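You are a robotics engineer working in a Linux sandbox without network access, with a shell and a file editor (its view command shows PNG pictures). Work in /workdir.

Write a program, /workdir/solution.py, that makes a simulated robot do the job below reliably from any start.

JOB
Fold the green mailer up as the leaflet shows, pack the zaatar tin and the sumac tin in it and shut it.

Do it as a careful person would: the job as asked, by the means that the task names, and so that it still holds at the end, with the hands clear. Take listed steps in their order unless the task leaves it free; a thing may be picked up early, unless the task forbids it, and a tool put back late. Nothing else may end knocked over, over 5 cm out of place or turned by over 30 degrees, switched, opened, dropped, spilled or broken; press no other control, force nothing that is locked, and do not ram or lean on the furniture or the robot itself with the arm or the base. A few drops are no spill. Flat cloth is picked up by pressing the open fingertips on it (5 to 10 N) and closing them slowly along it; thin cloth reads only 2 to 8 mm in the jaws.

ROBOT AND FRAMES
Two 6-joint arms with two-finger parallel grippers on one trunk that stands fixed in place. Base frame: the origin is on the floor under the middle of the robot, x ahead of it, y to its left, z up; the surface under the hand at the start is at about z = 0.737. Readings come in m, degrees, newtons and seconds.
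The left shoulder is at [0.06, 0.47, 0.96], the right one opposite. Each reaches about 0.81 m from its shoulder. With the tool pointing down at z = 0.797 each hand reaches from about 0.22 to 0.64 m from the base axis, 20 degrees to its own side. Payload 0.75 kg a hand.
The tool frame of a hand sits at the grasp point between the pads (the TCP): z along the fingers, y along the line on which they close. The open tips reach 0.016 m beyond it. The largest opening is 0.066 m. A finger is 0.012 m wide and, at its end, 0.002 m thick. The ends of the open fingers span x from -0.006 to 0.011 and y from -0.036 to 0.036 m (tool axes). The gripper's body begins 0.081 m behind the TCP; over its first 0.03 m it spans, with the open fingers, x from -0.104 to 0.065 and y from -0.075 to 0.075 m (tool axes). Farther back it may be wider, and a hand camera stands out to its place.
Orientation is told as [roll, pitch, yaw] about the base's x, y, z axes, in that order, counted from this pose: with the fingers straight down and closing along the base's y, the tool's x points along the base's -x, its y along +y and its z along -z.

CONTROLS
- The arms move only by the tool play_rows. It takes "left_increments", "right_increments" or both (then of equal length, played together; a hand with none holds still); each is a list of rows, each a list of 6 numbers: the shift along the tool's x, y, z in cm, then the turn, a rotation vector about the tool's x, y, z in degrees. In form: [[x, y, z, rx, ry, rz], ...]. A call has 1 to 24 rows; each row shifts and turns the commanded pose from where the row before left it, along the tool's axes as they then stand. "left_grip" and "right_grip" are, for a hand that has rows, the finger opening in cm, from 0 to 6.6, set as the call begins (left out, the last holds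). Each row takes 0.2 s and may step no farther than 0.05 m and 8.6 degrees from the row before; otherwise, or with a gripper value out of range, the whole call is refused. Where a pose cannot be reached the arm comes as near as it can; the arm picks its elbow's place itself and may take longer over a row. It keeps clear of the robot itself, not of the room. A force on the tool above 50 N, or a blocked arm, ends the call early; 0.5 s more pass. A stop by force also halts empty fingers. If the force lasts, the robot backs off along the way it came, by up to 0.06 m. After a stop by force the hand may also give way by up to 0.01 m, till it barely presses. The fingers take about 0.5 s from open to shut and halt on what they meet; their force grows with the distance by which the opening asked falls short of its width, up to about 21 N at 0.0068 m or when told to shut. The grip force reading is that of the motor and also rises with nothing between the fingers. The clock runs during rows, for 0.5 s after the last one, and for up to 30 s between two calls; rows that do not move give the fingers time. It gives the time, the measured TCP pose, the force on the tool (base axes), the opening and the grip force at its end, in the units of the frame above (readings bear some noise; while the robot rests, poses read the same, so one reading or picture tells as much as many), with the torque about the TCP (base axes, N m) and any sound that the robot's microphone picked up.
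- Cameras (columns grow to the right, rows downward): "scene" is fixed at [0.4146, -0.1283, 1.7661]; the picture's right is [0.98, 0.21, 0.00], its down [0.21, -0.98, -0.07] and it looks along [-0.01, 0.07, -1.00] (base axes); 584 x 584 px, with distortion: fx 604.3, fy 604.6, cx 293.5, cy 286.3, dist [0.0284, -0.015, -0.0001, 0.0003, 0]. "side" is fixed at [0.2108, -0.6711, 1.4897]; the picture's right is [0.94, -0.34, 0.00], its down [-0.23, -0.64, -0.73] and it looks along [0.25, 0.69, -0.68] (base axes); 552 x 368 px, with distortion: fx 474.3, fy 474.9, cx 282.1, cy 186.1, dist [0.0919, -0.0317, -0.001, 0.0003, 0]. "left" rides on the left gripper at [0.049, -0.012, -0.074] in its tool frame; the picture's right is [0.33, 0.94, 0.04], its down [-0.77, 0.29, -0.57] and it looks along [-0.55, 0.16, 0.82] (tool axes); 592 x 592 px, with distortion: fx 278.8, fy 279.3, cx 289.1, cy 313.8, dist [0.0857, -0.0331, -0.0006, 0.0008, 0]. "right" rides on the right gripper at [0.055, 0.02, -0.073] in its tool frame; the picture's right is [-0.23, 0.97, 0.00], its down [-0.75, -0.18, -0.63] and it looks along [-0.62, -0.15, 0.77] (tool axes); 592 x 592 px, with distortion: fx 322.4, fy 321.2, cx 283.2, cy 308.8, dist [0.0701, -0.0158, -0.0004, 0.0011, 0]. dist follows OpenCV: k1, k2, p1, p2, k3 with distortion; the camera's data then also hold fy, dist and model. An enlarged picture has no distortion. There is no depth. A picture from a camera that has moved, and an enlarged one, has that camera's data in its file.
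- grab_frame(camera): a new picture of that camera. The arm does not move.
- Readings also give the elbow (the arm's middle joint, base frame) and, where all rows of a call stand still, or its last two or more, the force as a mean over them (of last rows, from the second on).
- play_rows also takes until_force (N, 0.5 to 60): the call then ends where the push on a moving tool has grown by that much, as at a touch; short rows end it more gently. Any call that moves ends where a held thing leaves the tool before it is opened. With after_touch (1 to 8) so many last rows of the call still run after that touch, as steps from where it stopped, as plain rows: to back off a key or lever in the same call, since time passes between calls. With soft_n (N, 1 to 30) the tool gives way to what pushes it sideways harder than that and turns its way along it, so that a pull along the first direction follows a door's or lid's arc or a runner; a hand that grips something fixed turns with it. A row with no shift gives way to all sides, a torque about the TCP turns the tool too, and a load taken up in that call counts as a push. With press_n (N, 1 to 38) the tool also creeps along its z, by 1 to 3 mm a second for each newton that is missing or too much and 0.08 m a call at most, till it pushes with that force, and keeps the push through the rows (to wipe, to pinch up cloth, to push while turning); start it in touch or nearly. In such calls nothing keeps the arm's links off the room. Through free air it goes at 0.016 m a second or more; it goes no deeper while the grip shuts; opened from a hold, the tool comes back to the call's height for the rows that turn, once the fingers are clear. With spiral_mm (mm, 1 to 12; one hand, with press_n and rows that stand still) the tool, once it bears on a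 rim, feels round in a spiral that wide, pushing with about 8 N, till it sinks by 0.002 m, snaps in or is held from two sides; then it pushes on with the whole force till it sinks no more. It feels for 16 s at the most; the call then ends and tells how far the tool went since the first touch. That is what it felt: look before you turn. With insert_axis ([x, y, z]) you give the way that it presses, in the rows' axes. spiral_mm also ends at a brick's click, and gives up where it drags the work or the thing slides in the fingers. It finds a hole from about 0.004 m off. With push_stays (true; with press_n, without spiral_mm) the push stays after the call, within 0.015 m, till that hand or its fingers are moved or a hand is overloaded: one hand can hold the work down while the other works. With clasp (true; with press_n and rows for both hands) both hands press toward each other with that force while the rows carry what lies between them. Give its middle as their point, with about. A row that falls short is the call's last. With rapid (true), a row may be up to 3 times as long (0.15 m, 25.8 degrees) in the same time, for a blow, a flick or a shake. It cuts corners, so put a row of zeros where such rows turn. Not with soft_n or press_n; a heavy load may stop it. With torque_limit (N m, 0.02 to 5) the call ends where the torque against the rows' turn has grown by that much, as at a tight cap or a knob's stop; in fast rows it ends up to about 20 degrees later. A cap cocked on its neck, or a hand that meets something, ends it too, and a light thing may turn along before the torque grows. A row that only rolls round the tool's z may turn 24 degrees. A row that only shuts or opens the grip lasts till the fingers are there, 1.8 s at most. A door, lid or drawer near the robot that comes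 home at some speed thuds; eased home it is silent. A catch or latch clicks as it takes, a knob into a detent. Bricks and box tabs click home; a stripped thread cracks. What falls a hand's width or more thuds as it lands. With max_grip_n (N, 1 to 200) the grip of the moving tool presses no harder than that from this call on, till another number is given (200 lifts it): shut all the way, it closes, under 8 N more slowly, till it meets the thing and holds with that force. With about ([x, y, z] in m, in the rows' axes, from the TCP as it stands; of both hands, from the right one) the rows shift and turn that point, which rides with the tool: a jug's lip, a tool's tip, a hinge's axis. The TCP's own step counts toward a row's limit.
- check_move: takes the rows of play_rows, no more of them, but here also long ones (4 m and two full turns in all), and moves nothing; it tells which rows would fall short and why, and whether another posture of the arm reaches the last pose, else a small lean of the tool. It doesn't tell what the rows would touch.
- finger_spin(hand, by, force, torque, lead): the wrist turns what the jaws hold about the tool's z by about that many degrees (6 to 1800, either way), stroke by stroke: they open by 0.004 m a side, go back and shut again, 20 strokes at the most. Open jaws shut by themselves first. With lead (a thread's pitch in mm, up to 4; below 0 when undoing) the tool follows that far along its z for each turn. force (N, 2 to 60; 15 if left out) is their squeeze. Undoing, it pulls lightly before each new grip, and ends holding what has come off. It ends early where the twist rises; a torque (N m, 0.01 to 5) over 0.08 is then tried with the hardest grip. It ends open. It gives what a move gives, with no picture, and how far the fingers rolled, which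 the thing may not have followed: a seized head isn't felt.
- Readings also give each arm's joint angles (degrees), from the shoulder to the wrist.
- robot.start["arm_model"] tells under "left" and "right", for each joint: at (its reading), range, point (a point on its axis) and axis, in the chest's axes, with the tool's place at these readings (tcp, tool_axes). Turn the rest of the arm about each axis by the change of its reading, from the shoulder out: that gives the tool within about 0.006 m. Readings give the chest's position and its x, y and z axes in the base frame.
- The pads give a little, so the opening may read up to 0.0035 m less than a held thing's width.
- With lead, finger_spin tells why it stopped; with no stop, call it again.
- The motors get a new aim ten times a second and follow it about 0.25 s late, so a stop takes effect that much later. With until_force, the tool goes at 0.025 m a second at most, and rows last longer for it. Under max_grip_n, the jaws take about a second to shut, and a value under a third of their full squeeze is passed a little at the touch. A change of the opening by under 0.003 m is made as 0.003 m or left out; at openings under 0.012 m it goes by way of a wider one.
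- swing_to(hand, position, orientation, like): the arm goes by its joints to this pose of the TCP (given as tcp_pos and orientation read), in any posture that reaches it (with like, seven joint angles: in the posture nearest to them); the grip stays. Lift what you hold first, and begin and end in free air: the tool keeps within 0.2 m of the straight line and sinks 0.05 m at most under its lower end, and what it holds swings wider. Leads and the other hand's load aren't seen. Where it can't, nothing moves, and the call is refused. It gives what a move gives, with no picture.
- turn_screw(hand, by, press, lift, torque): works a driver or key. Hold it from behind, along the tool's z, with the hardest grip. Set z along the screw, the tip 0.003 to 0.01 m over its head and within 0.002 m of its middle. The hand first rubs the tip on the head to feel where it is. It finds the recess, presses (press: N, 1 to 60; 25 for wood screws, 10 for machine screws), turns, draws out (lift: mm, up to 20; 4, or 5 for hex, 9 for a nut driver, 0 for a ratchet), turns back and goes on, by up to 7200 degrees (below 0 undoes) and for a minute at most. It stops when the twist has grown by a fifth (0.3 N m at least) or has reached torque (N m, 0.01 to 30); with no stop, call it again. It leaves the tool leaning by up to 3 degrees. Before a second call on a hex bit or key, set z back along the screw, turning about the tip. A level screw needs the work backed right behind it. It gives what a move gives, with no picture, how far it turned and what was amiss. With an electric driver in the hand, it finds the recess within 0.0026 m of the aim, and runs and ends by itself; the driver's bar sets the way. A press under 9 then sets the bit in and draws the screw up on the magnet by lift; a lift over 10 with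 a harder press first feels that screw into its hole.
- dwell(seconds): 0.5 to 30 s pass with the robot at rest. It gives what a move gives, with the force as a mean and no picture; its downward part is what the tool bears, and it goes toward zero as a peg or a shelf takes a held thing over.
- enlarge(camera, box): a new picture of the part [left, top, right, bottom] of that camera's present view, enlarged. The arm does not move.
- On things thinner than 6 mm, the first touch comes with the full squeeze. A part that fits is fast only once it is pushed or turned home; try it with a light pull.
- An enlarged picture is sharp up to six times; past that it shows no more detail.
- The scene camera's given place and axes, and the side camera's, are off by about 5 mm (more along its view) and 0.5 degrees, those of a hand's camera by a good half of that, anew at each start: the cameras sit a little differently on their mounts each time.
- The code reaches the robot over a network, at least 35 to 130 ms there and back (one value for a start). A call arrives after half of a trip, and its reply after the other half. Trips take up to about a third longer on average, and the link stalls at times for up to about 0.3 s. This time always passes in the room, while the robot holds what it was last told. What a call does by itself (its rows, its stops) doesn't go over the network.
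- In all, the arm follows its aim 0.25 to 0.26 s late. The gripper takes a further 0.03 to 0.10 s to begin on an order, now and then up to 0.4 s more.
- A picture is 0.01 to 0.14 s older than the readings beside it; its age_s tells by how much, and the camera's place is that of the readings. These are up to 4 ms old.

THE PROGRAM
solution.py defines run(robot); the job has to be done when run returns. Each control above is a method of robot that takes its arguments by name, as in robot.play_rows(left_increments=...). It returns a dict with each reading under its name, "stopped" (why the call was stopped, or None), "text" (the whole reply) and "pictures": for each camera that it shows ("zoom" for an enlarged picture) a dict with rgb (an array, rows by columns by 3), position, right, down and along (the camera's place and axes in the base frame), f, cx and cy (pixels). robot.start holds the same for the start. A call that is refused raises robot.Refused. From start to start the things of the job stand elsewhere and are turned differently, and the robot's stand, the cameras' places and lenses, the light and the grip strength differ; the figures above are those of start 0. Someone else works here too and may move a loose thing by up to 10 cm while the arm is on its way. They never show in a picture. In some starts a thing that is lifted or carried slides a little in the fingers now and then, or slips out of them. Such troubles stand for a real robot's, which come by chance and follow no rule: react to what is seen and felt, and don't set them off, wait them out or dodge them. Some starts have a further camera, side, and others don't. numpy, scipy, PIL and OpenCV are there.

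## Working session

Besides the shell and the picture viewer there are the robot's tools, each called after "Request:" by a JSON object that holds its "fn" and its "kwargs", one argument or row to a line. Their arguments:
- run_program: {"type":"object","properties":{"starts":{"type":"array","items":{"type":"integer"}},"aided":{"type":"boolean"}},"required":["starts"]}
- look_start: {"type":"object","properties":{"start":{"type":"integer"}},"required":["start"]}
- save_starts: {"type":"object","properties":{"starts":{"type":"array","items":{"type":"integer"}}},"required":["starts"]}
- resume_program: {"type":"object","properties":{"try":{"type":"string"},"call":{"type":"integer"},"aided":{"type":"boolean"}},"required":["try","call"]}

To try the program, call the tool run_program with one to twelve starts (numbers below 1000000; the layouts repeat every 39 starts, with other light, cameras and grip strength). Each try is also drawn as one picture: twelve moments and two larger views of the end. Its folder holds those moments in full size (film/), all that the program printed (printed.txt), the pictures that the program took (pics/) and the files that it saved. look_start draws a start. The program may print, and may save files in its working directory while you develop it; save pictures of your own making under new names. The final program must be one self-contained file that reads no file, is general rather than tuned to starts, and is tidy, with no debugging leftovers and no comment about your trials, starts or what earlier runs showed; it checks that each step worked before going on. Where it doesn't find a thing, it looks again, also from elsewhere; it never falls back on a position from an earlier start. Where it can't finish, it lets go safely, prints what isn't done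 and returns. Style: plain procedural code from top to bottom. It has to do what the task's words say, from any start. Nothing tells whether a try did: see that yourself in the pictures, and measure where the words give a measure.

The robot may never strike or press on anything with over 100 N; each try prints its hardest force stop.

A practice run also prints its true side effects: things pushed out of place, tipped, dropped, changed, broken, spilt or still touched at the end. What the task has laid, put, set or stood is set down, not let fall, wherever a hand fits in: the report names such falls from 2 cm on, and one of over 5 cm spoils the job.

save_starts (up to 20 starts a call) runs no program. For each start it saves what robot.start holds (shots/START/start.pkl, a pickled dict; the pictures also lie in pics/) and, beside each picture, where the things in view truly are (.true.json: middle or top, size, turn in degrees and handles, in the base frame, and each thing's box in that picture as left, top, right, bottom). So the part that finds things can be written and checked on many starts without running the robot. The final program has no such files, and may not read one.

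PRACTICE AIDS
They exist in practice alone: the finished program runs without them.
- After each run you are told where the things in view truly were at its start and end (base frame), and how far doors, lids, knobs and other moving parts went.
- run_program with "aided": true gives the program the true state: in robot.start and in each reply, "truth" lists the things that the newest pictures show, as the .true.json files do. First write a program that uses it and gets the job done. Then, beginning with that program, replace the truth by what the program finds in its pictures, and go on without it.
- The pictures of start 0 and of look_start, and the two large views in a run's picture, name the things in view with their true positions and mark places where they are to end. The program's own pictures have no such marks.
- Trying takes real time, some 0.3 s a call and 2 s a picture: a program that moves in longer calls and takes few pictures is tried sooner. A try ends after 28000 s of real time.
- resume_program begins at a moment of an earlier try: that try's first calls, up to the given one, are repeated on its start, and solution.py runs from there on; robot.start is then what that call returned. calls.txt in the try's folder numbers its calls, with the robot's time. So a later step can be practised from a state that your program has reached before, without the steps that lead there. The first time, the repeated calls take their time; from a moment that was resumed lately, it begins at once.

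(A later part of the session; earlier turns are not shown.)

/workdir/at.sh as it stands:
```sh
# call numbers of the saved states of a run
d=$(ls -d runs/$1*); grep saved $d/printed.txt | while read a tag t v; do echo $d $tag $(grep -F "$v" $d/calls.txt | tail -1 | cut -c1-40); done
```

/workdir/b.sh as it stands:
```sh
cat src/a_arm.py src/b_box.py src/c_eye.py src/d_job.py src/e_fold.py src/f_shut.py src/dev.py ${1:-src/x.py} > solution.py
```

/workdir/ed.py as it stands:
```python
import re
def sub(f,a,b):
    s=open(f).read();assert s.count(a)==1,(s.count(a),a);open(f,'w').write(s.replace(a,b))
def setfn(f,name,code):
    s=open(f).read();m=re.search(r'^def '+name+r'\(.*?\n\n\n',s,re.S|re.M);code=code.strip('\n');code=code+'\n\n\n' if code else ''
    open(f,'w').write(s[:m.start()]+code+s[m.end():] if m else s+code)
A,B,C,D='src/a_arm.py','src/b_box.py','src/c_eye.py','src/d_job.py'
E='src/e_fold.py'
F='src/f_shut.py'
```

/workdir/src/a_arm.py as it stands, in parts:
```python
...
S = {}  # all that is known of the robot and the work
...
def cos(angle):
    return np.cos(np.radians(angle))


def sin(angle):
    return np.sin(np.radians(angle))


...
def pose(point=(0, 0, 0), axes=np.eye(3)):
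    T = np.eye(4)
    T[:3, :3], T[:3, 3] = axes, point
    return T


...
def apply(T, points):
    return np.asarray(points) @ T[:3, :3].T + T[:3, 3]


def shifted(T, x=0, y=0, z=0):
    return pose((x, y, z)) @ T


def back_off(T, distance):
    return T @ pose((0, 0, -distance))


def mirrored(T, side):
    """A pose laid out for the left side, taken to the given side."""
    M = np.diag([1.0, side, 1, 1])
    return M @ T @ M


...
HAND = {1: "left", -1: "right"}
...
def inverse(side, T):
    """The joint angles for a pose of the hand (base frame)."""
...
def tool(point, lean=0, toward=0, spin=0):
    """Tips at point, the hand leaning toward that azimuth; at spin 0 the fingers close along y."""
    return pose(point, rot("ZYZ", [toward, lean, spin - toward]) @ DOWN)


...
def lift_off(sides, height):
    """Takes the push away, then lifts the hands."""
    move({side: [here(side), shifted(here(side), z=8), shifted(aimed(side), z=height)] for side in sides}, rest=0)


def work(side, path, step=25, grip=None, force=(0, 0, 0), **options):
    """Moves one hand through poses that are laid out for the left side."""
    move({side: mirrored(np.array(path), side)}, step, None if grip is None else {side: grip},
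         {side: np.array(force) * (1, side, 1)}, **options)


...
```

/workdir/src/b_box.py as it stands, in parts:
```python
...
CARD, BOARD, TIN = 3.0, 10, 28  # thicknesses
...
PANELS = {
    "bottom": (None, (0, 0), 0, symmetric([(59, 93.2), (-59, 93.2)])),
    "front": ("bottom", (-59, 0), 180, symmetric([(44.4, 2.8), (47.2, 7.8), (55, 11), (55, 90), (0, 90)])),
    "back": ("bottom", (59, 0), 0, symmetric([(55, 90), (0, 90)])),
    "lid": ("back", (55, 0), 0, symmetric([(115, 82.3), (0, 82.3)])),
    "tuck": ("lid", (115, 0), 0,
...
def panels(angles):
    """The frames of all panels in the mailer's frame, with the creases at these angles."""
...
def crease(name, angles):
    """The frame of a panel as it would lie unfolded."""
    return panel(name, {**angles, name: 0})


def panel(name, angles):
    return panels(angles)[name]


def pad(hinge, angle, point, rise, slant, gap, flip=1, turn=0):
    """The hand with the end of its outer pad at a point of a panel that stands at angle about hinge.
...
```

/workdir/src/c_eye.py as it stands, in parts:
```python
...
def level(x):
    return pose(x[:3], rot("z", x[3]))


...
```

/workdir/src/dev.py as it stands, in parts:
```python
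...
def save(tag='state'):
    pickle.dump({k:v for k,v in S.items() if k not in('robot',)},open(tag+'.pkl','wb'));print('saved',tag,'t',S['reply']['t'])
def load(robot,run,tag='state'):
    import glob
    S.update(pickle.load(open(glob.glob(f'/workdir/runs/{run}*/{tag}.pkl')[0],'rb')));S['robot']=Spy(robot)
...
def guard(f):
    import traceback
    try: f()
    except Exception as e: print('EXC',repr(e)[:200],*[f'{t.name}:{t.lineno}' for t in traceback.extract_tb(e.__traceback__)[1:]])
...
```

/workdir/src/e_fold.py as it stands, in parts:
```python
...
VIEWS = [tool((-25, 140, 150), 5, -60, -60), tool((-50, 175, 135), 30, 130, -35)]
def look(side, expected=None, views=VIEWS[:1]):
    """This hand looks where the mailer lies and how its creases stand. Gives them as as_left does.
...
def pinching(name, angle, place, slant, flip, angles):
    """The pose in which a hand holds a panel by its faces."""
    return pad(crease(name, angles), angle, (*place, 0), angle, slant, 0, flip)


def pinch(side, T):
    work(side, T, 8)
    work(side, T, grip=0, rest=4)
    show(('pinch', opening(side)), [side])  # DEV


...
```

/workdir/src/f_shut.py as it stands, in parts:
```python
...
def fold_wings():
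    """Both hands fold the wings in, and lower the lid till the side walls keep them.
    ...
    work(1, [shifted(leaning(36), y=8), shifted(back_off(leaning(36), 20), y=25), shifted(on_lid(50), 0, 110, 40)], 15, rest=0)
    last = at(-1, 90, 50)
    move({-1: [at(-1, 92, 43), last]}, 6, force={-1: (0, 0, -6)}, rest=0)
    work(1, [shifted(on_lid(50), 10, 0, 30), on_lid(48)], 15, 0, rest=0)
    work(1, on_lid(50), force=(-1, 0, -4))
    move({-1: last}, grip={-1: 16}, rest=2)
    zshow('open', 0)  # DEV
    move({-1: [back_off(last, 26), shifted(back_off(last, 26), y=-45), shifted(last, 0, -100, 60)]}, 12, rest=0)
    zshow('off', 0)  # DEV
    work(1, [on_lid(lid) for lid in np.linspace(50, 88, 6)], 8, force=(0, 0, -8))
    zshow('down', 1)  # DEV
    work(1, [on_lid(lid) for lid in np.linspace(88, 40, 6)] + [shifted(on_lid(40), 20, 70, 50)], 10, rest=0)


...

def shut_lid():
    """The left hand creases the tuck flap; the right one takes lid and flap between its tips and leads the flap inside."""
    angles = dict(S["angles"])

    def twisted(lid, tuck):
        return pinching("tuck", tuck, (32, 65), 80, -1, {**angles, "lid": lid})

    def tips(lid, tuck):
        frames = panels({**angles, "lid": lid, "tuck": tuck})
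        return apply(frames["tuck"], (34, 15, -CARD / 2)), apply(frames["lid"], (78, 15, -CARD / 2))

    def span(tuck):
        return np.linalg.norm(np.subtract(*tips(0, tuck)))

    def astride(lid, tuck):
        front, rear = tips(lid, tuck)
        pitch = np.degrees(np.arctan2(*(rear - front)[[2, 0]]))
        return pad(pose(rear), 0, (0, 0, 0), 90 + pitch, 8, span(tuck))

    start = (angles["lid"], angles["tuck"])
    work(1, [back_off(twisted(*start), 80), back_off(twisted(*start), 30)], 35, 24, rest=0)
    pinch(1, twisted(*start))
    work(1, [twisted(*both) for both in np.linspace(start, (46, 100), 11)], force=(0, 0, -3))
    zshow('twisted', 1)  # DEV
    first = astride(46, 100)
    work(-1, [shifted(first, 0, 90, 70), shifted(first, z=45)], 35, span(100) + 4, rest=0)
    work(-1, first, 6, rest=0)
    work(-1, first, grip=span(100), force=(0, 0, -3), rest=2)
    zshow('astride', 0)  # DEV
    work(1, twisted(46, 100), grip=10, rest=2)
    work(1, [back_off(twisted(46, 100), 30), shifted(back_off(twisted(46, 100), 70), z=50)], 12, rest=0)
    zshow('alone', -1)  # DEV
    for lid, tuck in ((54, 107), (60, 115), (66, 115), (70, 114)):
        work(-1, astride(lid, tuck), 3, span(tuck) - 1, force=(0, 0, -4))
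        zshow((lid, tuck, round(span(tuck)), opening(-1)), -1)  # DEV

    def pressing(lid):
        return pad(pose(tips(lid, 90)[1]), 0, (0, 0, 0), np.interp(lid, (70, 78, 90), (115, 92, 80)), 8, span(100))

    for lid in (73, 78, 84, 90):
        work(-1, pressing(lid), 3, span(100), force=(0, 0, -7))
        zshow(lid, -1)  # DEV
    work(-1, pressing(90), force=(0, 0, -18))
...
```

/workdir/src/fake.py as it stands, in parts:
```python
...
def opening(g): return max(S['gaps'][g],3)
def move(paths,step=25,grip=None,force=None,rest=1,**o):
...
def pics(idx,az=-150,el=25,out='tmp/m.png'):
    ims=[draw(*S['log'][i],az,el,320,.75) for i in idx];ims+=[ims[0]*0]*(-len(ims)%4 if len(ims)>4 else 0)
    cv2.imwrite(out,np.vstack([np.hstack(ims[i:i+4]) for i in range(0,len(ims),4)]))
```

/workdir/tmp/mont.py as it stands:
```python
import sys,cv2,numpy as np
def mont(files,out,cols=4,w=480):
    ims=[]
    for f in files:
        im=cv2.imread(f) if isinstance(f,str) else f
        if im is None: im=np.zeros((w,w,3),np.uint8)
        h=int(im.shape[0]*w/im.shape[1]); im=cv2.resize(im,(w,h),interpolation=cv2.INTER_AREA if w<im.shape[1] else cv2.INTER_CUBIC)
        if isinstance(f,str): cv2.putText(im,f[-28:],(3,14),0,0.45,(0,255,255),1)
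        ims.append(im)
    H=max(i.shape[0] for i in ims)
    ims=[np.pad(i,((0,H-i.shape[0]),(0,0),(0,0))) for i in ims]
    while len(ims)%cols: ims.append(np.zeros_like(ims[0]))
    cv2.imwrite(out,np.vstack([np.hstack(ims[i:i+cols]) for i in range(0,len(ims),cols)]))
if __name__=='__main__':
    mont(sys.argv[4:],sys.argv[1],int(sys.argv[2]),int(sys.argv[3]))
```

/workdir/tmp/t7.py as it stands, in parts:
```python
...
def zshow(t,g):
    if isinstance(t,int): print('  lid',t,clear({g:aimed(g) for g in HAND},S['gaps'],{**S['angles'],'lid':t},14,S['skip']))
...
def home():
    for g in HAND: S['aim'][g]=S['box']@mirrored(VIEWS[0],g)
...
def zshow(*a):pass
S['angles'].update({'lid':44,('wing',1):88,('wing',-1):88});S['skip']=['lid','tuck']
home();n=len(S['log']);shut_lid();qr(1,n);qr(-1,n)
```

```bash
cd /workdir && cat > tmp/e.py <<'EOF'
from ed import *
s=open(F).read()
a=s.index("    zshow('off', 0)  # DEV");b=s.index('def shut_lid')
s=s[:a]+'''    work(1, [on_lid(lid) for lid in (56, 62, 68)], 8, force=(0, 0, -7))
    zshow('down', 1)  # DEV
    work(1, [on_lid(lid) for lid in (62, 56, 52)], 8, force=(0, 0, -2))


def on_lid(lid):
    return tool(apply(panel("lid", {"back": 90, "lid": lid}), (70, 35, -CARD)), 20, 90, 90)


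def bend_tuck():
    """While the left hand bears on the lid, the right one takes the tuck flap by its side and twists it round its crease."""
    angles = look(-1, {"lid": 52, ("wing", 1): 88, ("wing", -1): 88})

    def at(tuck):
        return pinching("tuck", tuck, (32, 65), 80, -1, angles)

    def twist_through(tucks, shares):
        move({1: [on_lid(52)] * len(tucks), -1: [mirrored(at(tuck), -1) for tuck in tucks]},
             force={1: [(0, 0, -2 - 4 * share) for share in shares], -1: [(0, 0, 4 * share) for share in shares]})

    work(-1, [back_off(at(angles["tuck"]), distance) for distance in (80, 30)], 35, 26, rest=0)
    pinch(-1, at(angles["tuck"]))
    twist_through(np.linspace(angles["tuck"], 104, 12), np.minimum(np.arange(12) / 2, 1))
    zshow('twisted', 0)  # DEV
    twist_through(np.linspace(104, 52, 6), np.linspace(1, 0, 6))
    work(-1, at(52), grip=16, rest=2)
    work(-1, [back_off(at(52), 30), shifted(back_off(at(52), 70), z=50)], 15, rest=0)
    work(1, [shifted(on_lid(52), 5, 0, 20), shifted(on_lid(52), 20, 80, 60)], 15, rest=0)


'''+s[b:]
open(F,'w').write(s)
setfn(F,'shut_lid','''
def shut_lid():
    """The left hand takes lid and tuck flap between its tips, leads the flap inside the front wall and presses the lid home."""
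    angles = dict(S["angles"])

    def tips(lid, tuck):
        frames = panels({**angles, "lid": lid, "tuck": tuck})
        return apply(frames["tuck"], (34, 10, -CARD / 2)), apply(frames["lid"], (80, 10, -CARD / 2))

    def span(tuck):
        return min(66, np.linalg.norm(np.subtract(*tips(0, tuck))))

    def astride(lid, tuck):
        front, rear = tips(lid, tuck)
        pitch = np.degrees(np.arctan2(*(rear - front)[[2, 0]]))
        return pad(pose(rear), 0, (0, 0, 0), 90 + pitch, 14, span(tuck))

    first = astride(angles["lid"], angles["tuck"])
    work(1, [shifted(first, 0, 60, 50), shifted(first, z=20)], 35, span(angles["tuck"]), rest=0)
    work(1, first, 6, force=(0, 0, -2))
    zshow('astride', 1)  # DEV
    for lid, tuck in (*np.linspace((angles["lid"], angles["tuck"]), (60, 115), 5)[1:], (66, 115), (70, 114)):
        work(1, astride(lid, tuck), 3, span(tuck) - 1, force=(0, 0, -4))
        zshow((round(lid), round(tuck), round(span(tuck)), round(opening(1))), 1)  # DEV

    def pressing(lid):
        return pad(pose(tips(lid, 90)[1]), 0, (0, 0, 0), np.interp(lid, (70, 78, 90), (115, 92, 84)), 14, span(100))

    for lid in (73, 78, 84, 90):
        work(1, pressing(lid), 3, span(100), force=(0, 0, -7))
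        zshow(lid, 1)  # DEV
    work(1, pressing(90), force=(0, 0, -18))
    zshow('home', 1)  # DEV
    lift_off([1], 100)
''')
EOF
PYTHONPATH=. python tmp/e.py; cat > src/x.py <<'EOF'
def job():
    S['verbose']=1;look(-1);look(1)
    fold_wings();save('w');S['zs']=2;bend_tuck();look(-1,{'lid':48,'tuck':52});look(1);save('k')
    work(-1,VIEWS[1],40)
    S['zs']=3;shut_lid();look(1,{'lid':90,'tuck':90});save('s')
def run(robot):
    load(robot,'063','t');guard(job)
EOF
sh b.sh
```

```text
(no output)
```

Request:
{"fn": "resume_program", "kwargs": {
  "try": "063_start8",
  "call": 810,
  "aided": true
}}

```text
start 8: the program ran to its end; ended at 993 s after 127 calls; force stops 0; side effects: tin board was pushed out of place; picture: runs/070_start8/film.png
truly, at the start (base frame, m): green mailer middle [0.246, -0.161, 0.747], turned -105.0 degrees; zaatar tin middle [0.456, 0.115, 0.771], turned 176.0 degrees; green mailer inside top [0.25, -0.162, 0.749], turned -105.0 degrees; sumac tin middle [0.376, 0.161, 0.771], turned 93.0 degrees; green mailer right lid wing middle [0.386, -0.305, 0.747], turned to 0.0 degrees (shut 90.0, open 0.0); narrow beech board middle [0.403, 0.137, 0.751], turned -122.0 degrees; green mailer lid middle [0.411, -0.206, 0.747], turned to -0.0 degrees (shut 90.0, open 0.0); green mailer tuck flap middle [0.49, -0.227, 0.747], turned to -0.0 degrees (shut 90.0, open 0.0); green mailer right back ear middle [0.298, -0.296, 0.747], turned to 0.0 degrees (shut 90.0, open 0.0); green mailer back wall middle [0.33, -0.184, 0.747], turned to -0.0 degrees (shut 90.0, open 0.0); green mailer left inner wall middle [0.293, 0.014, 0.747], turned to 0.0 degrees (shut 90.0, open 0.0); green mailer left wall top middle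 [0.285, -0.015, 0.747], turned to 0.0 degrees (shut 90.0, open 0.0); green mailer left lid wing middle [0.439, -0.108, 0.747], turned to 0.0 degrees (shut 90.0, open 0.0); green mailer left outer wall middle [0.277, -0.045, 0.747], turned to -0.0 degrees (shut 90.0, open 0.0); green mailer right outer wall middle [0.214, -0.278, 0.747], turned to -0.0 degrees (shut 90.0, open 0.0); green mailer right wall top middle [0.206, -0.308, 0.747], turned to 0.0 degrees (shut 90.0, open 0.0)
truly, at the end (base frame, m): green mailer middle [0.386, -0.007, 0.747], turned -88.0 degrees; zaatar tin middle [0.393, -0.045, 0.764], turned 153.0 degrees; green mailer inside top [0.39, -0.007, 0.749], turned -88.0 degrees; sumac tin middle [0.393, 0.031, 0.764], turned 47.0 degrees; green mailer left lid wing middle [0.379, 0.076, 0.806], turned to 88.1 degrees (shut 90.0, open 0.0); green mailer left wall top middle [0.383, 0.083, 0.803], turned to 88.3 degrees (shut 90.0, open 0.0); green mailer right wall top middle [0.389, -0.097, 0.803], turned to 87.9 degrees (shut 90.0, open 0.0); green mailer right lid wing middle [0.384, -0.09, 0.806], turned to 88.1 degrees (shut 90.0, open 0.0); green mailer left outer wall middle [0.383, 0.087, 0.775], turned to 89.5 degrees (shut 90.0, open 0.0); green mailer right front ear middle [0.356, -0.098, 0.773], turned to 89.5 degrees (shut 90.0, open 0.0); green mailer tuck flap middle [0.314, -0.009, 0.838], turned to 38.9 degrees (shut 90.0, open 0.0); green mailer right outer wall middle [0.389, -0.1, 0.775], turned to 89.5 degrees (shut 90.0, open 0.0); green mailer right inner wall middle [0.389, -0.093, 0.776], turned to 91.3 degrees (shut 90.0, open 0.0); green mailer lid middle [0.39, -0.007, 0.824], turned to 66.9 degrees (shut 90.0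, open 0.0); green mailer front wall middle [0.327, -0.009, 0.775], turned to 90.5 degrees (shut 90.0, open 0.0); green mailer back wall middle [0.444, -0.005, 0.775], turned to 91.4 degrees (shut 90.0, open 0.0)
truly, parts that move: green mailer right lid wing turns from 90 (shut) to 0 (open) degrees: 0 at the start, 0 to 99.6 on the way, 88.1 at the end; green mailer lid turns from 90 (shut) to 0 (open) degrees: -0 at the start, -0.5 to 87.4 on the way, 66.9 at the end; green mailer tuck flap turns from 90 (shut) to 0 (open) degrees: -0 at the start, -0 to 97.9 on the way, 38.9 at the end; green mailer right back ear turns from 90 (shut) to 0 (open) degrees: 0 at the start, 0 to 89.5 on the way, 89.5 at the end; green mailer back wall turns from 90 (shut) to 0 (open) degrees: -0 at the start, -0 to 91.4 on the way, 91.4 at the end; green mailer left inner wall turns from 90 (shut) to 0 (open) degrees: 0 at the start, 0 to 91 on the way, 90.9 at the end; green mailer left wall top turns from 90 (shut) to 0 (open) degrees: 0 at the start, 0 to 88.4 on the way, 88.3 at the end; green mailer left lid wing turns from 90 (shut) to 0 (open) degrees: 0 at the start, 0 to 102.4 on the way, 88.1 at the end
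L35 [-1, 3, -1] 1207
L36 wingL=3/-0 ERR[-1.6  2.7 -0.6]t0 [1, -3, 1] 1092
('pinch', 1.9, 1.9) Le[-1,1,2]F[-4,4,1] Re[-2,3,2]F[6,6,0] box[-3,0,2,0,0] wingL=3 wingR=3
(46, 98) Le[-2,1,3]F[3,-3,0] Re[-2,3,1]F[-4,-6,3] box[-2,-1,2,0,0] wingL=46 wingR=98
fork Le[-3,2,-1]F[-4,8,-1] Re[-2,2,1]F[6,8,3] box[-3,-1,2,1,0] wingL=94 wingR=99
36 Le[-6,-2,0]F[1,0,2] Re[-5,1,-1]F[3,2,11] box[-3,-2,1,1,0] lid=37 wingL=98
open Le[-3,3,-3]F[0,0,5] Re[-1,0,1]F[2,4,-4] box[-2,-2,1,0,0] back=91 lid=51 wingL=88 wingR=88
down Le[-2,3,-3]F[2,-2,6] box[-3,0,1,0,0] lid=68
saved w t 921.4
L37 lid=51 wingL=88 wingR=87 [-4, 3, 0] 269
('pinch', 1.9) Re[-1,3,1]F[3,3,3] box[0,-3,1,0,0] lid=50 tuck=2
twisted Le[0,3,1]F[4,-5,2] Re[-3,3,0]F[-4,-2,2] box[1,-2,2,0,1] tuck=98
L38 lid=52 tuck=42/50 100
L39 tuck=42/50 [0, -3, -1] 1391
saved k t 962.0
astride Le[-1,2,2]F[1,-2,6] box[1,-1,1,1,0] tuck=50
(54, 60, 61, 60) Le[-2,3,1]F[7,-9,0] box[-1,0,1,2,0] lid=55 tuck=55
(56, 79, 55, 55) Le[-5,1,-1]F[4,-8,0] box[1,-1,1,2,0] lid=60 tuck=65
(58, 97, 48, 47) Le[-8,-1,-1]F[3,-8,1] box[5,-2,1,2,0] lid=64 tuck=70
(60, 115, 40, 39) Le[-8,-1,-1]F[3,-9,0] box[14,-3,1,1,0] lid=68 tuck=71
(66, 115, 40, 39) Le[-8,0,-2]F[-1,-4,4] box[17,-2,1,1,0] lid=74 tuck=68
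(70, 114, 40, 39) Le[-8,0,-2]F[0,-2,4]  lid=78 tuck=65 wingR=88
73 Le[-5,3,-3]F[0,-1,-1] box[18,-2,1,1,0] tuck=50 wingL=88
78 Le[-4,4,-4]F[-4,6,2]  lid=82
84 Le[-3,4,-2]F[-5,8,5]  lid=86 tuck=46
90 Le[-1,3,4]F[-8,10,13]  tuck=34
home Le[-1,3,3]F[-7,7,22]  lid=87 tuck=25
L40 lid=70/67 tuck=94/39 ERR[2.  3.6 1.3]t0 [17, -3, 0] 2029
saved s t 992.6
```

```bash
cd /workdir && sh at.sh 070 && cat > tmp/e.py <<'EOF'
from ed import *
setfn(F,'shut_lid','''
def shut_lid():
    """The right hand backs the mailer. One left finger leads the tuck flap inside the front wall, the other presses the lid."""
    angles, gap = dict(S["angles"]), 45
    backing = tool((69, 12, 44), 24, 100, 0)

    def astride(lid, tuck):
        return pad(crease("tuck", {**angles, "lid": lid}), tuck, (34, 0, -CARD / 2), -33, 12, gap, -1) @ pose((0, -gap, 0))

    def follow(path, newtons, down):
        push = np.array([(-cos(lid + tuck), 0, -sin(lid + tuck)) for lid, tuck in path]) * np.reshape(newtons, (-1, 1))
        move({1: [astride(*both) for both in path], -1: [mirrored(backing, -1)] * len(path)}, 4,
             force={1: push - (0, 0, down), -1: push * (-0.8, 0, 0)})

    start, bent = (angles["lid"], angles["tuck"]), (55, 122)
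    work(-1, [shifted(backing, 10, 60, 90), shifted(backing, 10, 0, 30)], 35, 50, rest=0)
    work(-1, [shifted(backing, 10), backing], 8)
    work(1, [shifted(astride(*start), 0, 60, 50), shifted(astride(*start), z=20)], 35, gap, rest=0)
    zshow('backed', 0)  # DEV
    for i in np.array_split(np.arange(12), 3):  # DEV
        follow(np.linspace(start, bent, 12)[i], np.minimum(np.arange(12) * 0.8, 6)[i], 0)
        zshow(np.linspace(start, bent, 12)[i[-1]], 0)  # DEV
    for p in ((61, 120), (66, 118), (71, 116)):  # DEV
        follow([p], 5, 3)
        zshow(p, 0)  # DEV

    def pressing(lid):
        point = apply(panel("lid", {**angles, "lid": lid}), (80, 0, -CARD / 2))
        return pad(pose(point), 0, (0, 0, 0), np.interp(lid, (72, 78, 90), (118, 92, 84)), 12, gap)

    for lid in (73, 78, 84, 90):
        move({1: pressing(lid), -1: mirrored(backing, -1)}, 3, force={1: (0, 0, -7)})
        zshow(lid, 1)  # DEV
    work(1, pressing(90), force=(0, 0, -18))
    zshow('home', 1)  # DEV
    work(-1, [shifted(backing, 10), shifted(backing, 10, 0, 30), shifted(backing, 10, 90, 80)], 20, rest=0)
    lift_off([1], 100)
''')
EOF
PYTHONPATH=. python tmp/e.py; cat > tmp/t7.py <<'EOF'
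exec(open('src/fake.py').read())
def zshow(*a):pass
S['box']=level((375,0,742,0))
S['angles']={**{n:90 for n in PANELS if n!='bottom'},'lid':52,'tuck':50}
def home():
    for g in HAND: S['aim'][g]=S['box']@mirrored(VIEWS[0],g)
def qr(g,n0): q=np.array([inverse(g,S['box']@l[0][g]) for l in S['log'][n0:]]);print('   q',q.min(0).round(),q.max(0).round())
S['skip']=['tuck']
home();n=len(S['log']);shut_lid();qr(1,n);qr(-1,n)
pics([2,5,8,12],-92,5)
EOF
python tmp/t7.py
```

```text
runs/070_start8 w 852 921.4 s play_rows
runs/070_start8 k 880 962.0 s grab_frame
runs/070_start8 s 937 992.6 s grab_frame
1 shut_lid R:back=(-1,f-,1) R:lid=(-1,f-,1) R:wingR=(6,cam,1)
2 shut_lid R:hand=(16,cam,1)
3 follow R:back=(-1,f-,0) R:lid=(-1,f-,0) R:wingR=(6,cam,0) R:hand=(7,cam,3) L:lid=(3,tf-,3)
4 follow L:lid=(-1,tf-,2) R:back=(-1,f-,0) R:lid=(-1,f-,0) R:wingR=(6,cam,0) R:hand=(-1,cam,3)
5 follow L:lid=(-1,tf-,0) R:back=(-1,f-,0) R:lid=(-1,f-,0) R:wingR=(6,cam,0) R:hand=(-5,cam,1)
6 follow LREACH=(0,[-65,33,90,33,38,-175],0) L:lid=(-1,tf-,0) R:back=(-1,f-,0) R:lid=(-1,f-,0) R:wingR=(6,cam,0) R:hand=(-4,cam,0)
7 follow L:lid=(-1,f-,0) R:back=(-1,f-,0) R:lid=(-1,f-,0) R:wingR=(6,cam,0) R:hand=(2,cam,0)
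8 follow L:front=(6,tf+,0) L:lid=(-1,f-,0) R:back=(-1,f-,0) R:lid=(-1,f-,0) R:wingR=(6,cam,0) R:hand=(10,cam,0)
9 shut_lid L:front=(3,tf-,0) L:lid=(-1,f-,0) R:back=(-1,f-,0) R:lid=(-1,f-,0) R:wingR=(6,cam,0) R:hand=(9,cam,0) L:plat=(12,d405,0)
10 shut_lid L:front=(7,tf-,0) L:lid=(-1,f+,0) R:back=(-1,f-,0) R:lid=(-1,f-,0) R:wingR=(6,cam,0) R:hand=(-8,rail,0)
11 shut_lid L:lid=(-1,f+,0) L:wingL=(3,cam,0) R:back=(-1,f-,0) R:lid=(-1,f-,0) R:wingR=(6,cam,0) R:hand=(-8,cam,0)
12 shut_lid L:front=(7,tf-,0) L:lid=(-1,f+,0) L:wingL=(0,cam,0) R:back=(-1,f-,0) R:lid=(-1,f-,0) R:wingR=(6,cam,0) R:hand=(-9,rail,0)
13 shut_lid L:front=(7,tf-,0) L:lid=(-1,f+,0) L:wingL=(0,cam,0) R:hand=(-9,rail,0)
14 shut_lid R:back=(2,f-,0) R:lid=(0,cam,0) R:hand=(-9,rail,0)
15 lift_off L:front=(7,tf-,0) L:lid=(-1,f+,0) L:wingL=(0,cam,0) R:hand=(13,cam,2)
   q [ -70.   24.   65.  -14.   36. -175.] [-49.  43.  95.  56.  75. 174.]
   q [36. 30. 67. 18. 44. 24.] [45. 47. 85. 22. 49. 34.]
```

View /workdir/tmp/m.png

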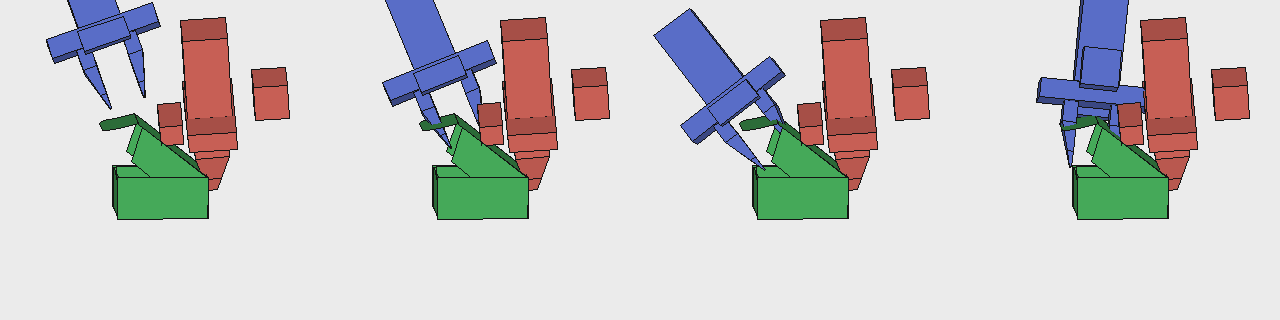

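```bash
cd /workdir && cat > tmp/e.py <<'EOF'
from ed import *
sub(F,"-33, 12, gap, -1) @ pose((0, -gap, 0))","-33, 14, -gap)")
sub(F,"(118, 92, 84)), 12, gap)","(118, 92, 84)), 14, gap)")
sub(F,"tool((69, 12, 44), 24, 100, 0)","tool((63, 8, 44), 58, 68, 68)")
sub(F,"shifted(backing, 10, 0, 30)], 35, 50, rest=0)","shifted(backing, 10, 0, 30)], 35, 0, rest=0)")
EOF
PYTHONPATH=. python tmp/e.py; sed -i 's/pics(\[2,5,8,12\],-92,5)/pics([2,5,8,12],-130,40)/' tmp/t7.py; python tmp/t7.py | sed 's/L:lid=[^ ]*//; s/L:wing[^ ]*//'
```

```text
1 shut_lid R:table=(5,d405,0) R:back=(-1,tf-,1) R:lid=(0,tf-,1)
3 follow R:back=(-1,tf-,0) R:lid=(0,tf-,0) R:table=(5,d405,0) 
4 follow  R:back=(-1,tf-,0) R:lid=(0,tf-,0) R:table=(5,d405,0)
5 follow  R:back=(-1,tf-,0) R:lid=(0,tf-,0) R:table=(5,d405,0)
8 follow L:front=(6,tf-,0)  R:back=(-1,tf-,0) R:lid=(0,tf-,0) R:table=(5,d405,0)
9 shut_lid L:front=(3,tf-,0)  R:back=(-1,tf-,0) R:lid=(0,tf-,0) R:table=(5,d405,0)
10 shut_lid L:front=(7,tf-,0)  R:back=(-1,tf-,0) R:lid=(0,tf-,0) R:table=(5,d405,0) 
11 shut_lid   R:back=(-1,tf-,0) R:lid=(0,tf-,0) R:table=(5,d405,0) R:hand=(28,cam,0)
12 shut_lid L:front=(7,tf-,0)   R:back=(-1,tf-,0) R:lid=(0,tf-,0) R:table=(5,d405,0) R:hand=(23,cam,0)
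13 shut_lid L:front=(7,tf-,0)   R:hand=(23,cam,0)
14 shut_lid R:table=(5,d405,0) R:hand=(27,cam,0)
15 lift_off L:front=(7,tf-,0)  
   q [-70.  24.  68. -15.  34. -19.] [-49.  42.  96.  57.  75.  42.]
   q [24. 43. 64. 63. 64. 62.] [33. 58. 80. 68. 72. 68.]
```

```bash
cd /workdir && sed -i 's/58, 68, 68)/58, 68, -112)/' src/f_shut.py; python tmp/t7.py | sed 's/L:lid=[^ ]*//; s/L:wing[^ ]*//; s/R:back=(-1,tf.,0) R:lid=(0,tf.,0)//'; cat > src/x.py <<'EOF'
def job():
    S['zs']=2;shut_lid();look(1,{'lid':90,'tuck':90});save('s')
def run(robot):
    load(robot,'070','k');guard(job)
EOF
sh b.sh
```

```text
1 shut_lid R:back=(-1,tf+,1) R:lid=(0,tf+,1) R:outerR=(4,cam,1)
3 follow  R:outerR=(4,cam,0) 
4 follow   R:outerR=(4,cam,0)
5 follow   R:outerR=(4,cam,0)
8 follow L:front=(6,tf-,0)   R:outerR=(4,cam,0)
9 shut_lid L:front=(3,tf-,0)   R:outerR=(4,cam,0)
10 shut_lid L:front=(7,tf-,0)   R:outerR=(4,cam,0) 
11 shut_lid    R:outerR=(4,cam,0)
12 shut_lid L:front=(7,tf-,0)    R:outerR=(4,cam,0)
13 shut_lid L:front=(7,tf-,0)  
15 lift_off L:front=(7,tf-,0)  
   q [-70.  24.  68. -15.  34. -19.] [-49.  42.  96.  57.  75.  42.]
   q [  24.   42.   64.   63.   64. -117.] [  33.   58.   80.   67.   72. -111.]
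```

```bash
cd /workdir && sed -i 's/tool((63, 8, 44), 58/tool((63, 16, 46), 56/; s/(34, 0, -CARD \/ 2), -33/(34, -6, -CARD \/ 2), -33/; s/(80, 0, -CARD \/ 2))/(80, -6, -CARD \/ 2))/' src/f_shut.py; sh b.sh
```

```text
(no output)
```

Request:
{"fn": "resume_program", "kwargs": {
  "try": "070_start8",
  "call": 880,
  "aided": true
}}

```text
start 8: the program ran to its end; ended at 1000 s after 47 calls; force stops 0; side effects: tin board was pushed out of place; picture: runs/071_start8/film.png
truly, at the start (base frame, m): green mailer middle [0.246, -0.161, 0.747], turned -105.0 degrees; zaatar tin middle [0.456, 0.115, 0.771], turned 176.0 degrees; green mailer inside top [0.25, -0.162, 0.749], turned -105.0 degrees; sumac tin middle [0.376, 0.161, 0.771], turned 93.0 degrees; green mailer right lid wing middle [0.386, -0.305, 0.747], turned to 0.0 degrees (shut 90.0, open 0.0); narrow beech board middle [0.403, 0.137, 0.751], turned -122.0 degrees; green mailer lid middle [0.411, -0.206, 0.747], turned to -0.0 degrees (shut 90.0, open 0.0); green mailer tuck flap middle [0.49, -0.227, 0.747], turned to -0.0 degrees (shut 90.0, open 0.0); green mailer right back ear middle [0.298, -0.296, 0.747], turned to 0.0 degrees (shut 90.0, open 0.0); green mailer back wall middle [0.33, -0.184, 0.747], turned to -0.0 degrees (shut 90.0, open 0.0); green mailer left inner wall middle [0.293, 0.014, 0.747], turned to 0.0 degrees (shut 90.0, open 0.0); green mailer left wall top middle [0.285, -0.015, 0.747], turned to 0.0 degrees (shut 90.0, open 0.0); green mailer left lid wing middle [0.439, -0.108, 0.747], turned to 0.0 degrees (shut 90.0, open 0.0); green mailer left outer wall middle [0.277, -0.045, 0.747], turned to -0.0 degrees (shut 90.0, open 0.0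); green mailer right outer wall middle [0.214, -0.278, 0.747], turned to -0.0 degrees (shut 90.0, open 0.0); green mailer right wall top middle [0.206, -0.308, 0.747], turned to 0.0 degrees (shut 90.0, open 0.0)
truly, at the end (base frame, m): green mailer middle [0.355, -0.006, 0.747], turned -89.0 degrees; zaatar tin middle [0.365, -0.045, 0.764], turned 152.0 degrees; green mailer inside top [0.359, -0.006, 0.749], turned -89.0 degrees; sumac tin middle [0.365, 0.031, 0.764], turned 48.0 degrees; green mailer left wall top middle [0.353, 0.084, 0.803], turned to 88.3 degrees (shut 90.0, open 0.0); green mailer right wall top middle [0.357, -0.097, 0.803], turned to 87.9 degrees (shut 90.0, open 0.0); green mailer right lid wing middle [0.357, -0.089, 0.78], turned to 88.8 degrees (shut 90.0, open 0.0); green mailer right outer wall middle [0.357, -0.1, 0.775], turned to 89.5 degrees (shut 90.0, open 0.0); green mailer right inner wall middle [0.357, -0.093, 0.776], turned to 91.3 degrees (shut 90.0, open 0.0); green mailer left lid wing middle [0.353, 0.076, 0.78], turned to 88.8 degrees (shut 90.0, open 0.0); green mailer left outer wall middle [0.353, 0.087, 0.775], turned to 89.5 degrees (shut 90.0, open 0.0); green mailer left inner wall middle [0.353, 0.08, 0.776], turned to 90.9 degrees (shut 90.0, open 0.0); green mailer back wall middle [0.414, -0.005, 0.775], turned to 90.9 degrees (shut 90.0, open 0.0); green mailer lid middle [0.356, -0.006, 0.8], turned to 91.4 degrees (shut 90.0, open 0.0); green mailer tuck flap middle [0.299, -0.008, 0.774], turned to 88.1 degrees (shut 90.0, open 0.0); green mailer front wall middle [0.296, -0.008, 0.775], turned to 89.3 degrees (shut 90.0, open 0.0)
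truly, parts that move: green mailer right lid wing turns from 90 (shut) to 0 (open) degrees: 0 at the start, 0 to 99.6 on the way, 88.8 at the end; green mailer lid turns from 90 (shut) to 0 (open) degrees: -0 at the start, -0.5 to 91.4 on the way, 91.4 at the end; green mailer tuck flap turns from 90 (shut) to 0 (open) degrees: -0 at the start, -0 to 129.6 on the way, 88.1 at the end; green mailer right back ear turns from 90 (shut) to 0 (open) degrees: 0 at the start, 0 to 89.5 on the way, 89.5 at the end; green mailer back wall turns from 90 (shut) to 0 (open) degrees: -0 at the start, -0 to 91.4 on the way, 90.9 at the end; green mailer left inner wall turns from 90 (shut) to 0 (open) degrees: 0 at the start, 0 to 91 on the way, 90.9 at the end; green mailer left wall top turns from 90 (shut) to 0 (open) degrees: 0 at the start, 0 to 88.4 on the way, 88.3 at the end; green mailer left lid wing turns from 90 (shut) to 0 (open) degrees: 0 at the start, 0 to 102.4 on the way, 88.8 at the end
backed Le[-5,2,1]F[-4,8,0] Re[-1,2,0]F[10,6,-6] box[0,-1,1,1,0] lid=47 tuck=50
[52.8 63.9] Le[-4,0,2]F[-1,-2,5] Re[-1,1,-1]F[2,2,2] box[-1,-1,1,1,0] lid=49 tuck=68
[53.9 92.9] Le[0,0,1]F[-7,5,3] Re[-1,0,-1]F[0,-2,3]  lid=51 tuck=96
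[ 55. 122.] Le[6,1,7]F[-8,6,2] Re[-1,0,-1]F[1,-2,3] box[-1,0,1,0,0] lid=49 tuck=130
(61, 120) Le[7,4,3]F[-1,-2,5] Re[-2,0,0]F[-5,-6,4]  lid=51 tuck=128
(66, 118) Le[9,4,4]F[-1,-2,6] Re[-2,0,-1]F[4,0,3]  lid=53 tuck=126
(71, 116) Le[9,4,6]F[0,-2,5] Re[-2,1,-1]F[-6,-7,4] box[-2,0,1,0,0] lid=58
73 Le[2,3,5]F[0,2,3] box[-10,-1,1,0,0] lid=66 tuck=120
78 Le[-1,3,2]F[-7,11,10] box[-12,-3,2,0,0] lid=74 tuck=108
84 Le[0,1,5]F[-6,9,10] box[-12,-4,1,0,0] lid=79 tuck=99 wingL=88 wingR=88
90 Le[-2,4,-2]F[-6,7,5] box[-12,-2,1,0,0] lid=91 tuck=88
home Le[-2,4,-2]F[-3,3,18] 
L40 lid=90 tuck=90 ERR[-0.3  4.9  0.6]t0 [-12, -3, 0] 1679
saved s t 999.6
```

```bash
cd /workdir && sh at.sh 071; python tmp/mont.py tmp/m.png 5 300 $(ls runs/071_start8/pics/*zoom*.png | tail -12 | sed -n '1p;4p;7,10p;12p') $(ls runs/071_start8/pics/*left*.png | tail -1) $(ls runs/071_start8/film/*.png | tail -1)
```

```text
runs/071_start8 s 927 999.6 s grab_frame
```

View /workdir/tmp/m.png

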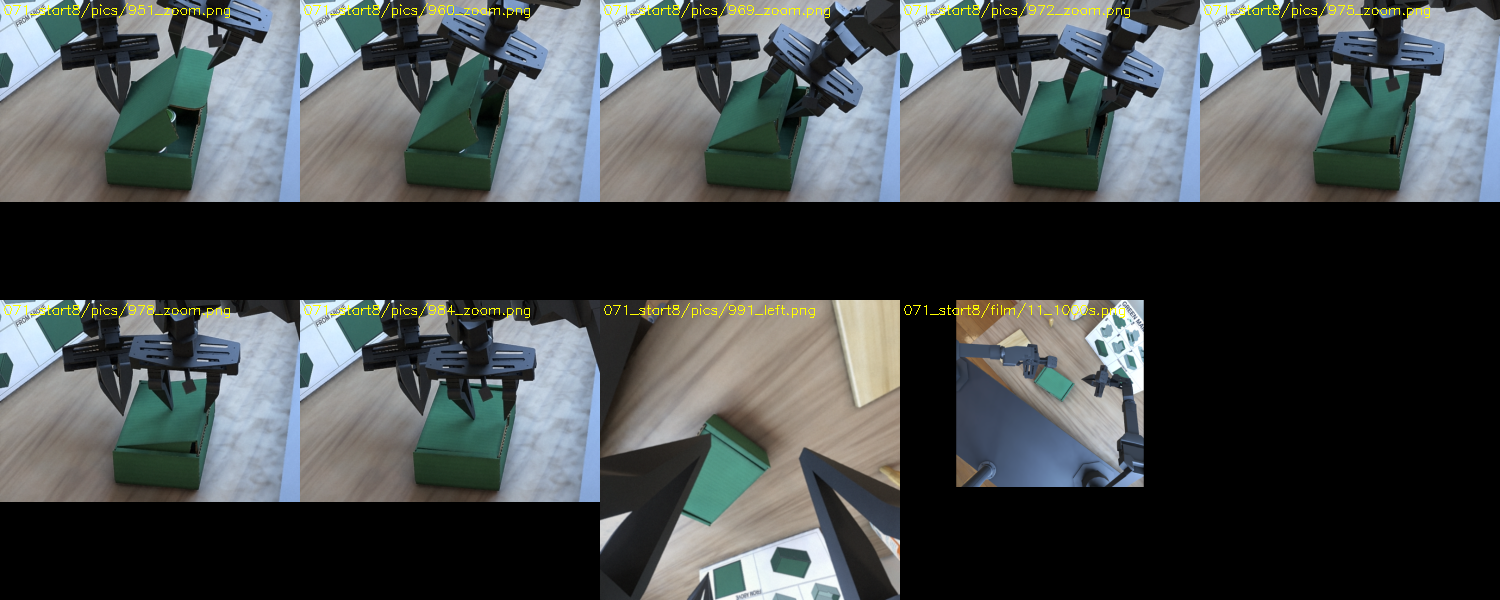

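```bash
cd /workdir && cat tmp/x60.py; cat tmp/sh.py; python - <<'EOF'
import json,glob,numpy as np
o=[]
for s in range(39):
    T=json.load(open(glob.glob(f'shots/{s}/pics/*scene.true.json')[0]));T=T if isinstance(T,list) else T.get('things',T)
    b=[t for t in T if 'board' in t['name'] and 'beech' in t['name']]
    if s==0: print(b[0],[t['name'] for t in T if 'mailer' not in t['name']])
    if b: o.append((round(b[0]['centre'][0]*1000),round(b[0]['centre'][1]*1000),round(b[0]['yaw'])))
print(o)
EOF
```

```text
VIEW=tool((-25,140,150),5,-60,-60)
def look(g,tag='',fake={}):
    work(g,VIEW,40,66,rest=2);tlook([g],tag)
    if 'log' in S: S['angles'].update({(k if k in('front','back','lid','tuck') else (k,g)):v for k,v in fake.items()})
def ears(g):
    sweep_ear(g,'back',75,(46,108,-85));look(g,'b1',{'back ear':35})
    sweep_ear(g,'back',172,(26,150,-152));look(g,'b2',{'back ear':88,'back':57})
    sweep_ear(g,'front',168,(21,90,-160));look(g,'f',{'front ear':88})
def walls(g):
    hold_down(-g,tool((-30,65,4),28,90,-90),30);look(g,'0')
    for i in range(3):
        prise_up(g,'back',(158,98),{'back':44},22,30,1,22,(80,90),7,1.5);look(g,'bp',{'back':14})
        if S['angles']['back']>8: break
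    work(g,push_over(g,'back',(158,98),22,40,1,10,(75,92),88,9,2),20);look(g,'b88',{'back':36})
    lift_off([-g],110)
    drag_blank(level((394,S['box'][1,3],S['box'][2,3],-1)));look(-g,'');look(g,'dragged');save('a')
    hold_down(-g,tool((-5,180,4),28,90,-90))
    work(g,push_over(g,'back',(158,98),25,40,1,10,(80,92),142,20,2),20);look(g,'b142',{'back':70})
    lift_off([-g],110);work(-g,tool((-30,150,120),27,90,90),40);hold_down(-g,tool((-18,46,4),27,90,90),30,24);look(g,'held')
    for i in range(3):
        prise_up(g,('front ear',1),(55,21),{('front ear',1):45},0,40,1,0,(86,104),5,2);look(g,'ep',{'front ear':20})
        if as_left(g)['front ear',1]>10: break
    lift_by_ear(g,8,1);look(g,'el',{'front':22,'front ear':30})
    push_over(g,'front',(55,-62),-8,44,1,0,(82,90),86,12,5)
    T=pinching('front',90,(25,-52),-20,1,{});pinch(g,T);work(g,T,force=(0,0,-20));S['angles']['front']=90
    lift_off([-g],110);work(-g,tool((-30,150,120),27,90,90),40);look(-g,'w');save('w')
def side(g):
    for i in range(3):
        prise_up(g,('inner',1),(53.1,16),{('top',1):24,('inner',1):34},0,40,-1,0,(86,98),6,3);look(g,'prised',{'top':6,'inner':15,'outer':0})
        if as_left(g)['inner',1]>8: break
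    raise_side(g);look(g,'raised',{'outer':45,'top':9,'inner':42})
def roll(g):
    iron_top(g);look(g,'ironed',{'outer':50,'top':46,'inner':45})
    roll_in(g);look(g,'rolled',{'outer':90,'top':90,'inner':90})
def job():
    g=-1
    make_room();calibrate();save('cal')
    walls(g)
    ears(-g);hold_front(-g);let_go(g,24);look(g,'s');save('s')
    ears(g);side(g);save('r')
    hold_front(g,33,12);let_go(-g,24);look(-g,'w');hold_ears(-g);let_go(g,24);look(g,'held',{'back':90});save('h')
    roll(g);save('d')
    lift_off([-g],100);look(-g,'off');hold_front(g,30,21);look(-g,'h2');side(-g);save('r2');roll(-g);let_go(g,24);look(g,'end');save('box')
def run(robot):
    begin(Spy(robot));guard(job)
exec(open('src/dry.py').read())
import json,glob
def shot(s):
    st=pickle.load(open(f'shots/{s}/start.pkl','rb'));T={}
    for f in glob.glob(f'shots/{s}/pics/*.true.json'):
        for t in json.load(open(f))['things']: T[t['name']]=t
    return {n:prepared(p,stated_pose(p)) for n,p in st['pictures'].items()},T
{'name': 'narrow beech board', 'centre': [0.412, 0.132, 0.741], 'size': [0.106, 0.204, 0.01], 'yaw': -78.0, 'tilt': 0, 'foot_top_z': [0.737, 0.746], 'box': [257, 146, 377, 208]} ['zaatar tin', 'sumac tin', 'narrow beech board']
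[(412, 132, -78), (360, 198, -114), (324, 178, -97), (435, 166, 59), (474, 146, -106), (381, 155, -86), (346, 138, -85), (403, 137, -122), (376, 82, -111), (365, 133, -118), (415, 178, -93), (329, 125, -93), (383, 55, -85), (376, 86, -95), (353, 195, -70), (356, 206, 60), (270, 296, -80), (350, 128, -73), (433, 36, -88), (379, 214, -80), (383, 209, -86), (416, 7, -79), (351, 53, 120), (243, 253, -25), (303, 146, -86), (369, 148, -82), (328, 286, 80), (387, 0, -97), (337, 112, -81), (372, 28, -104), (340, 245, -74), (377, -19, 164), (338, 67, -90), (357, 82, -90), (355, 98, -94), (338, 54, -102)]
```

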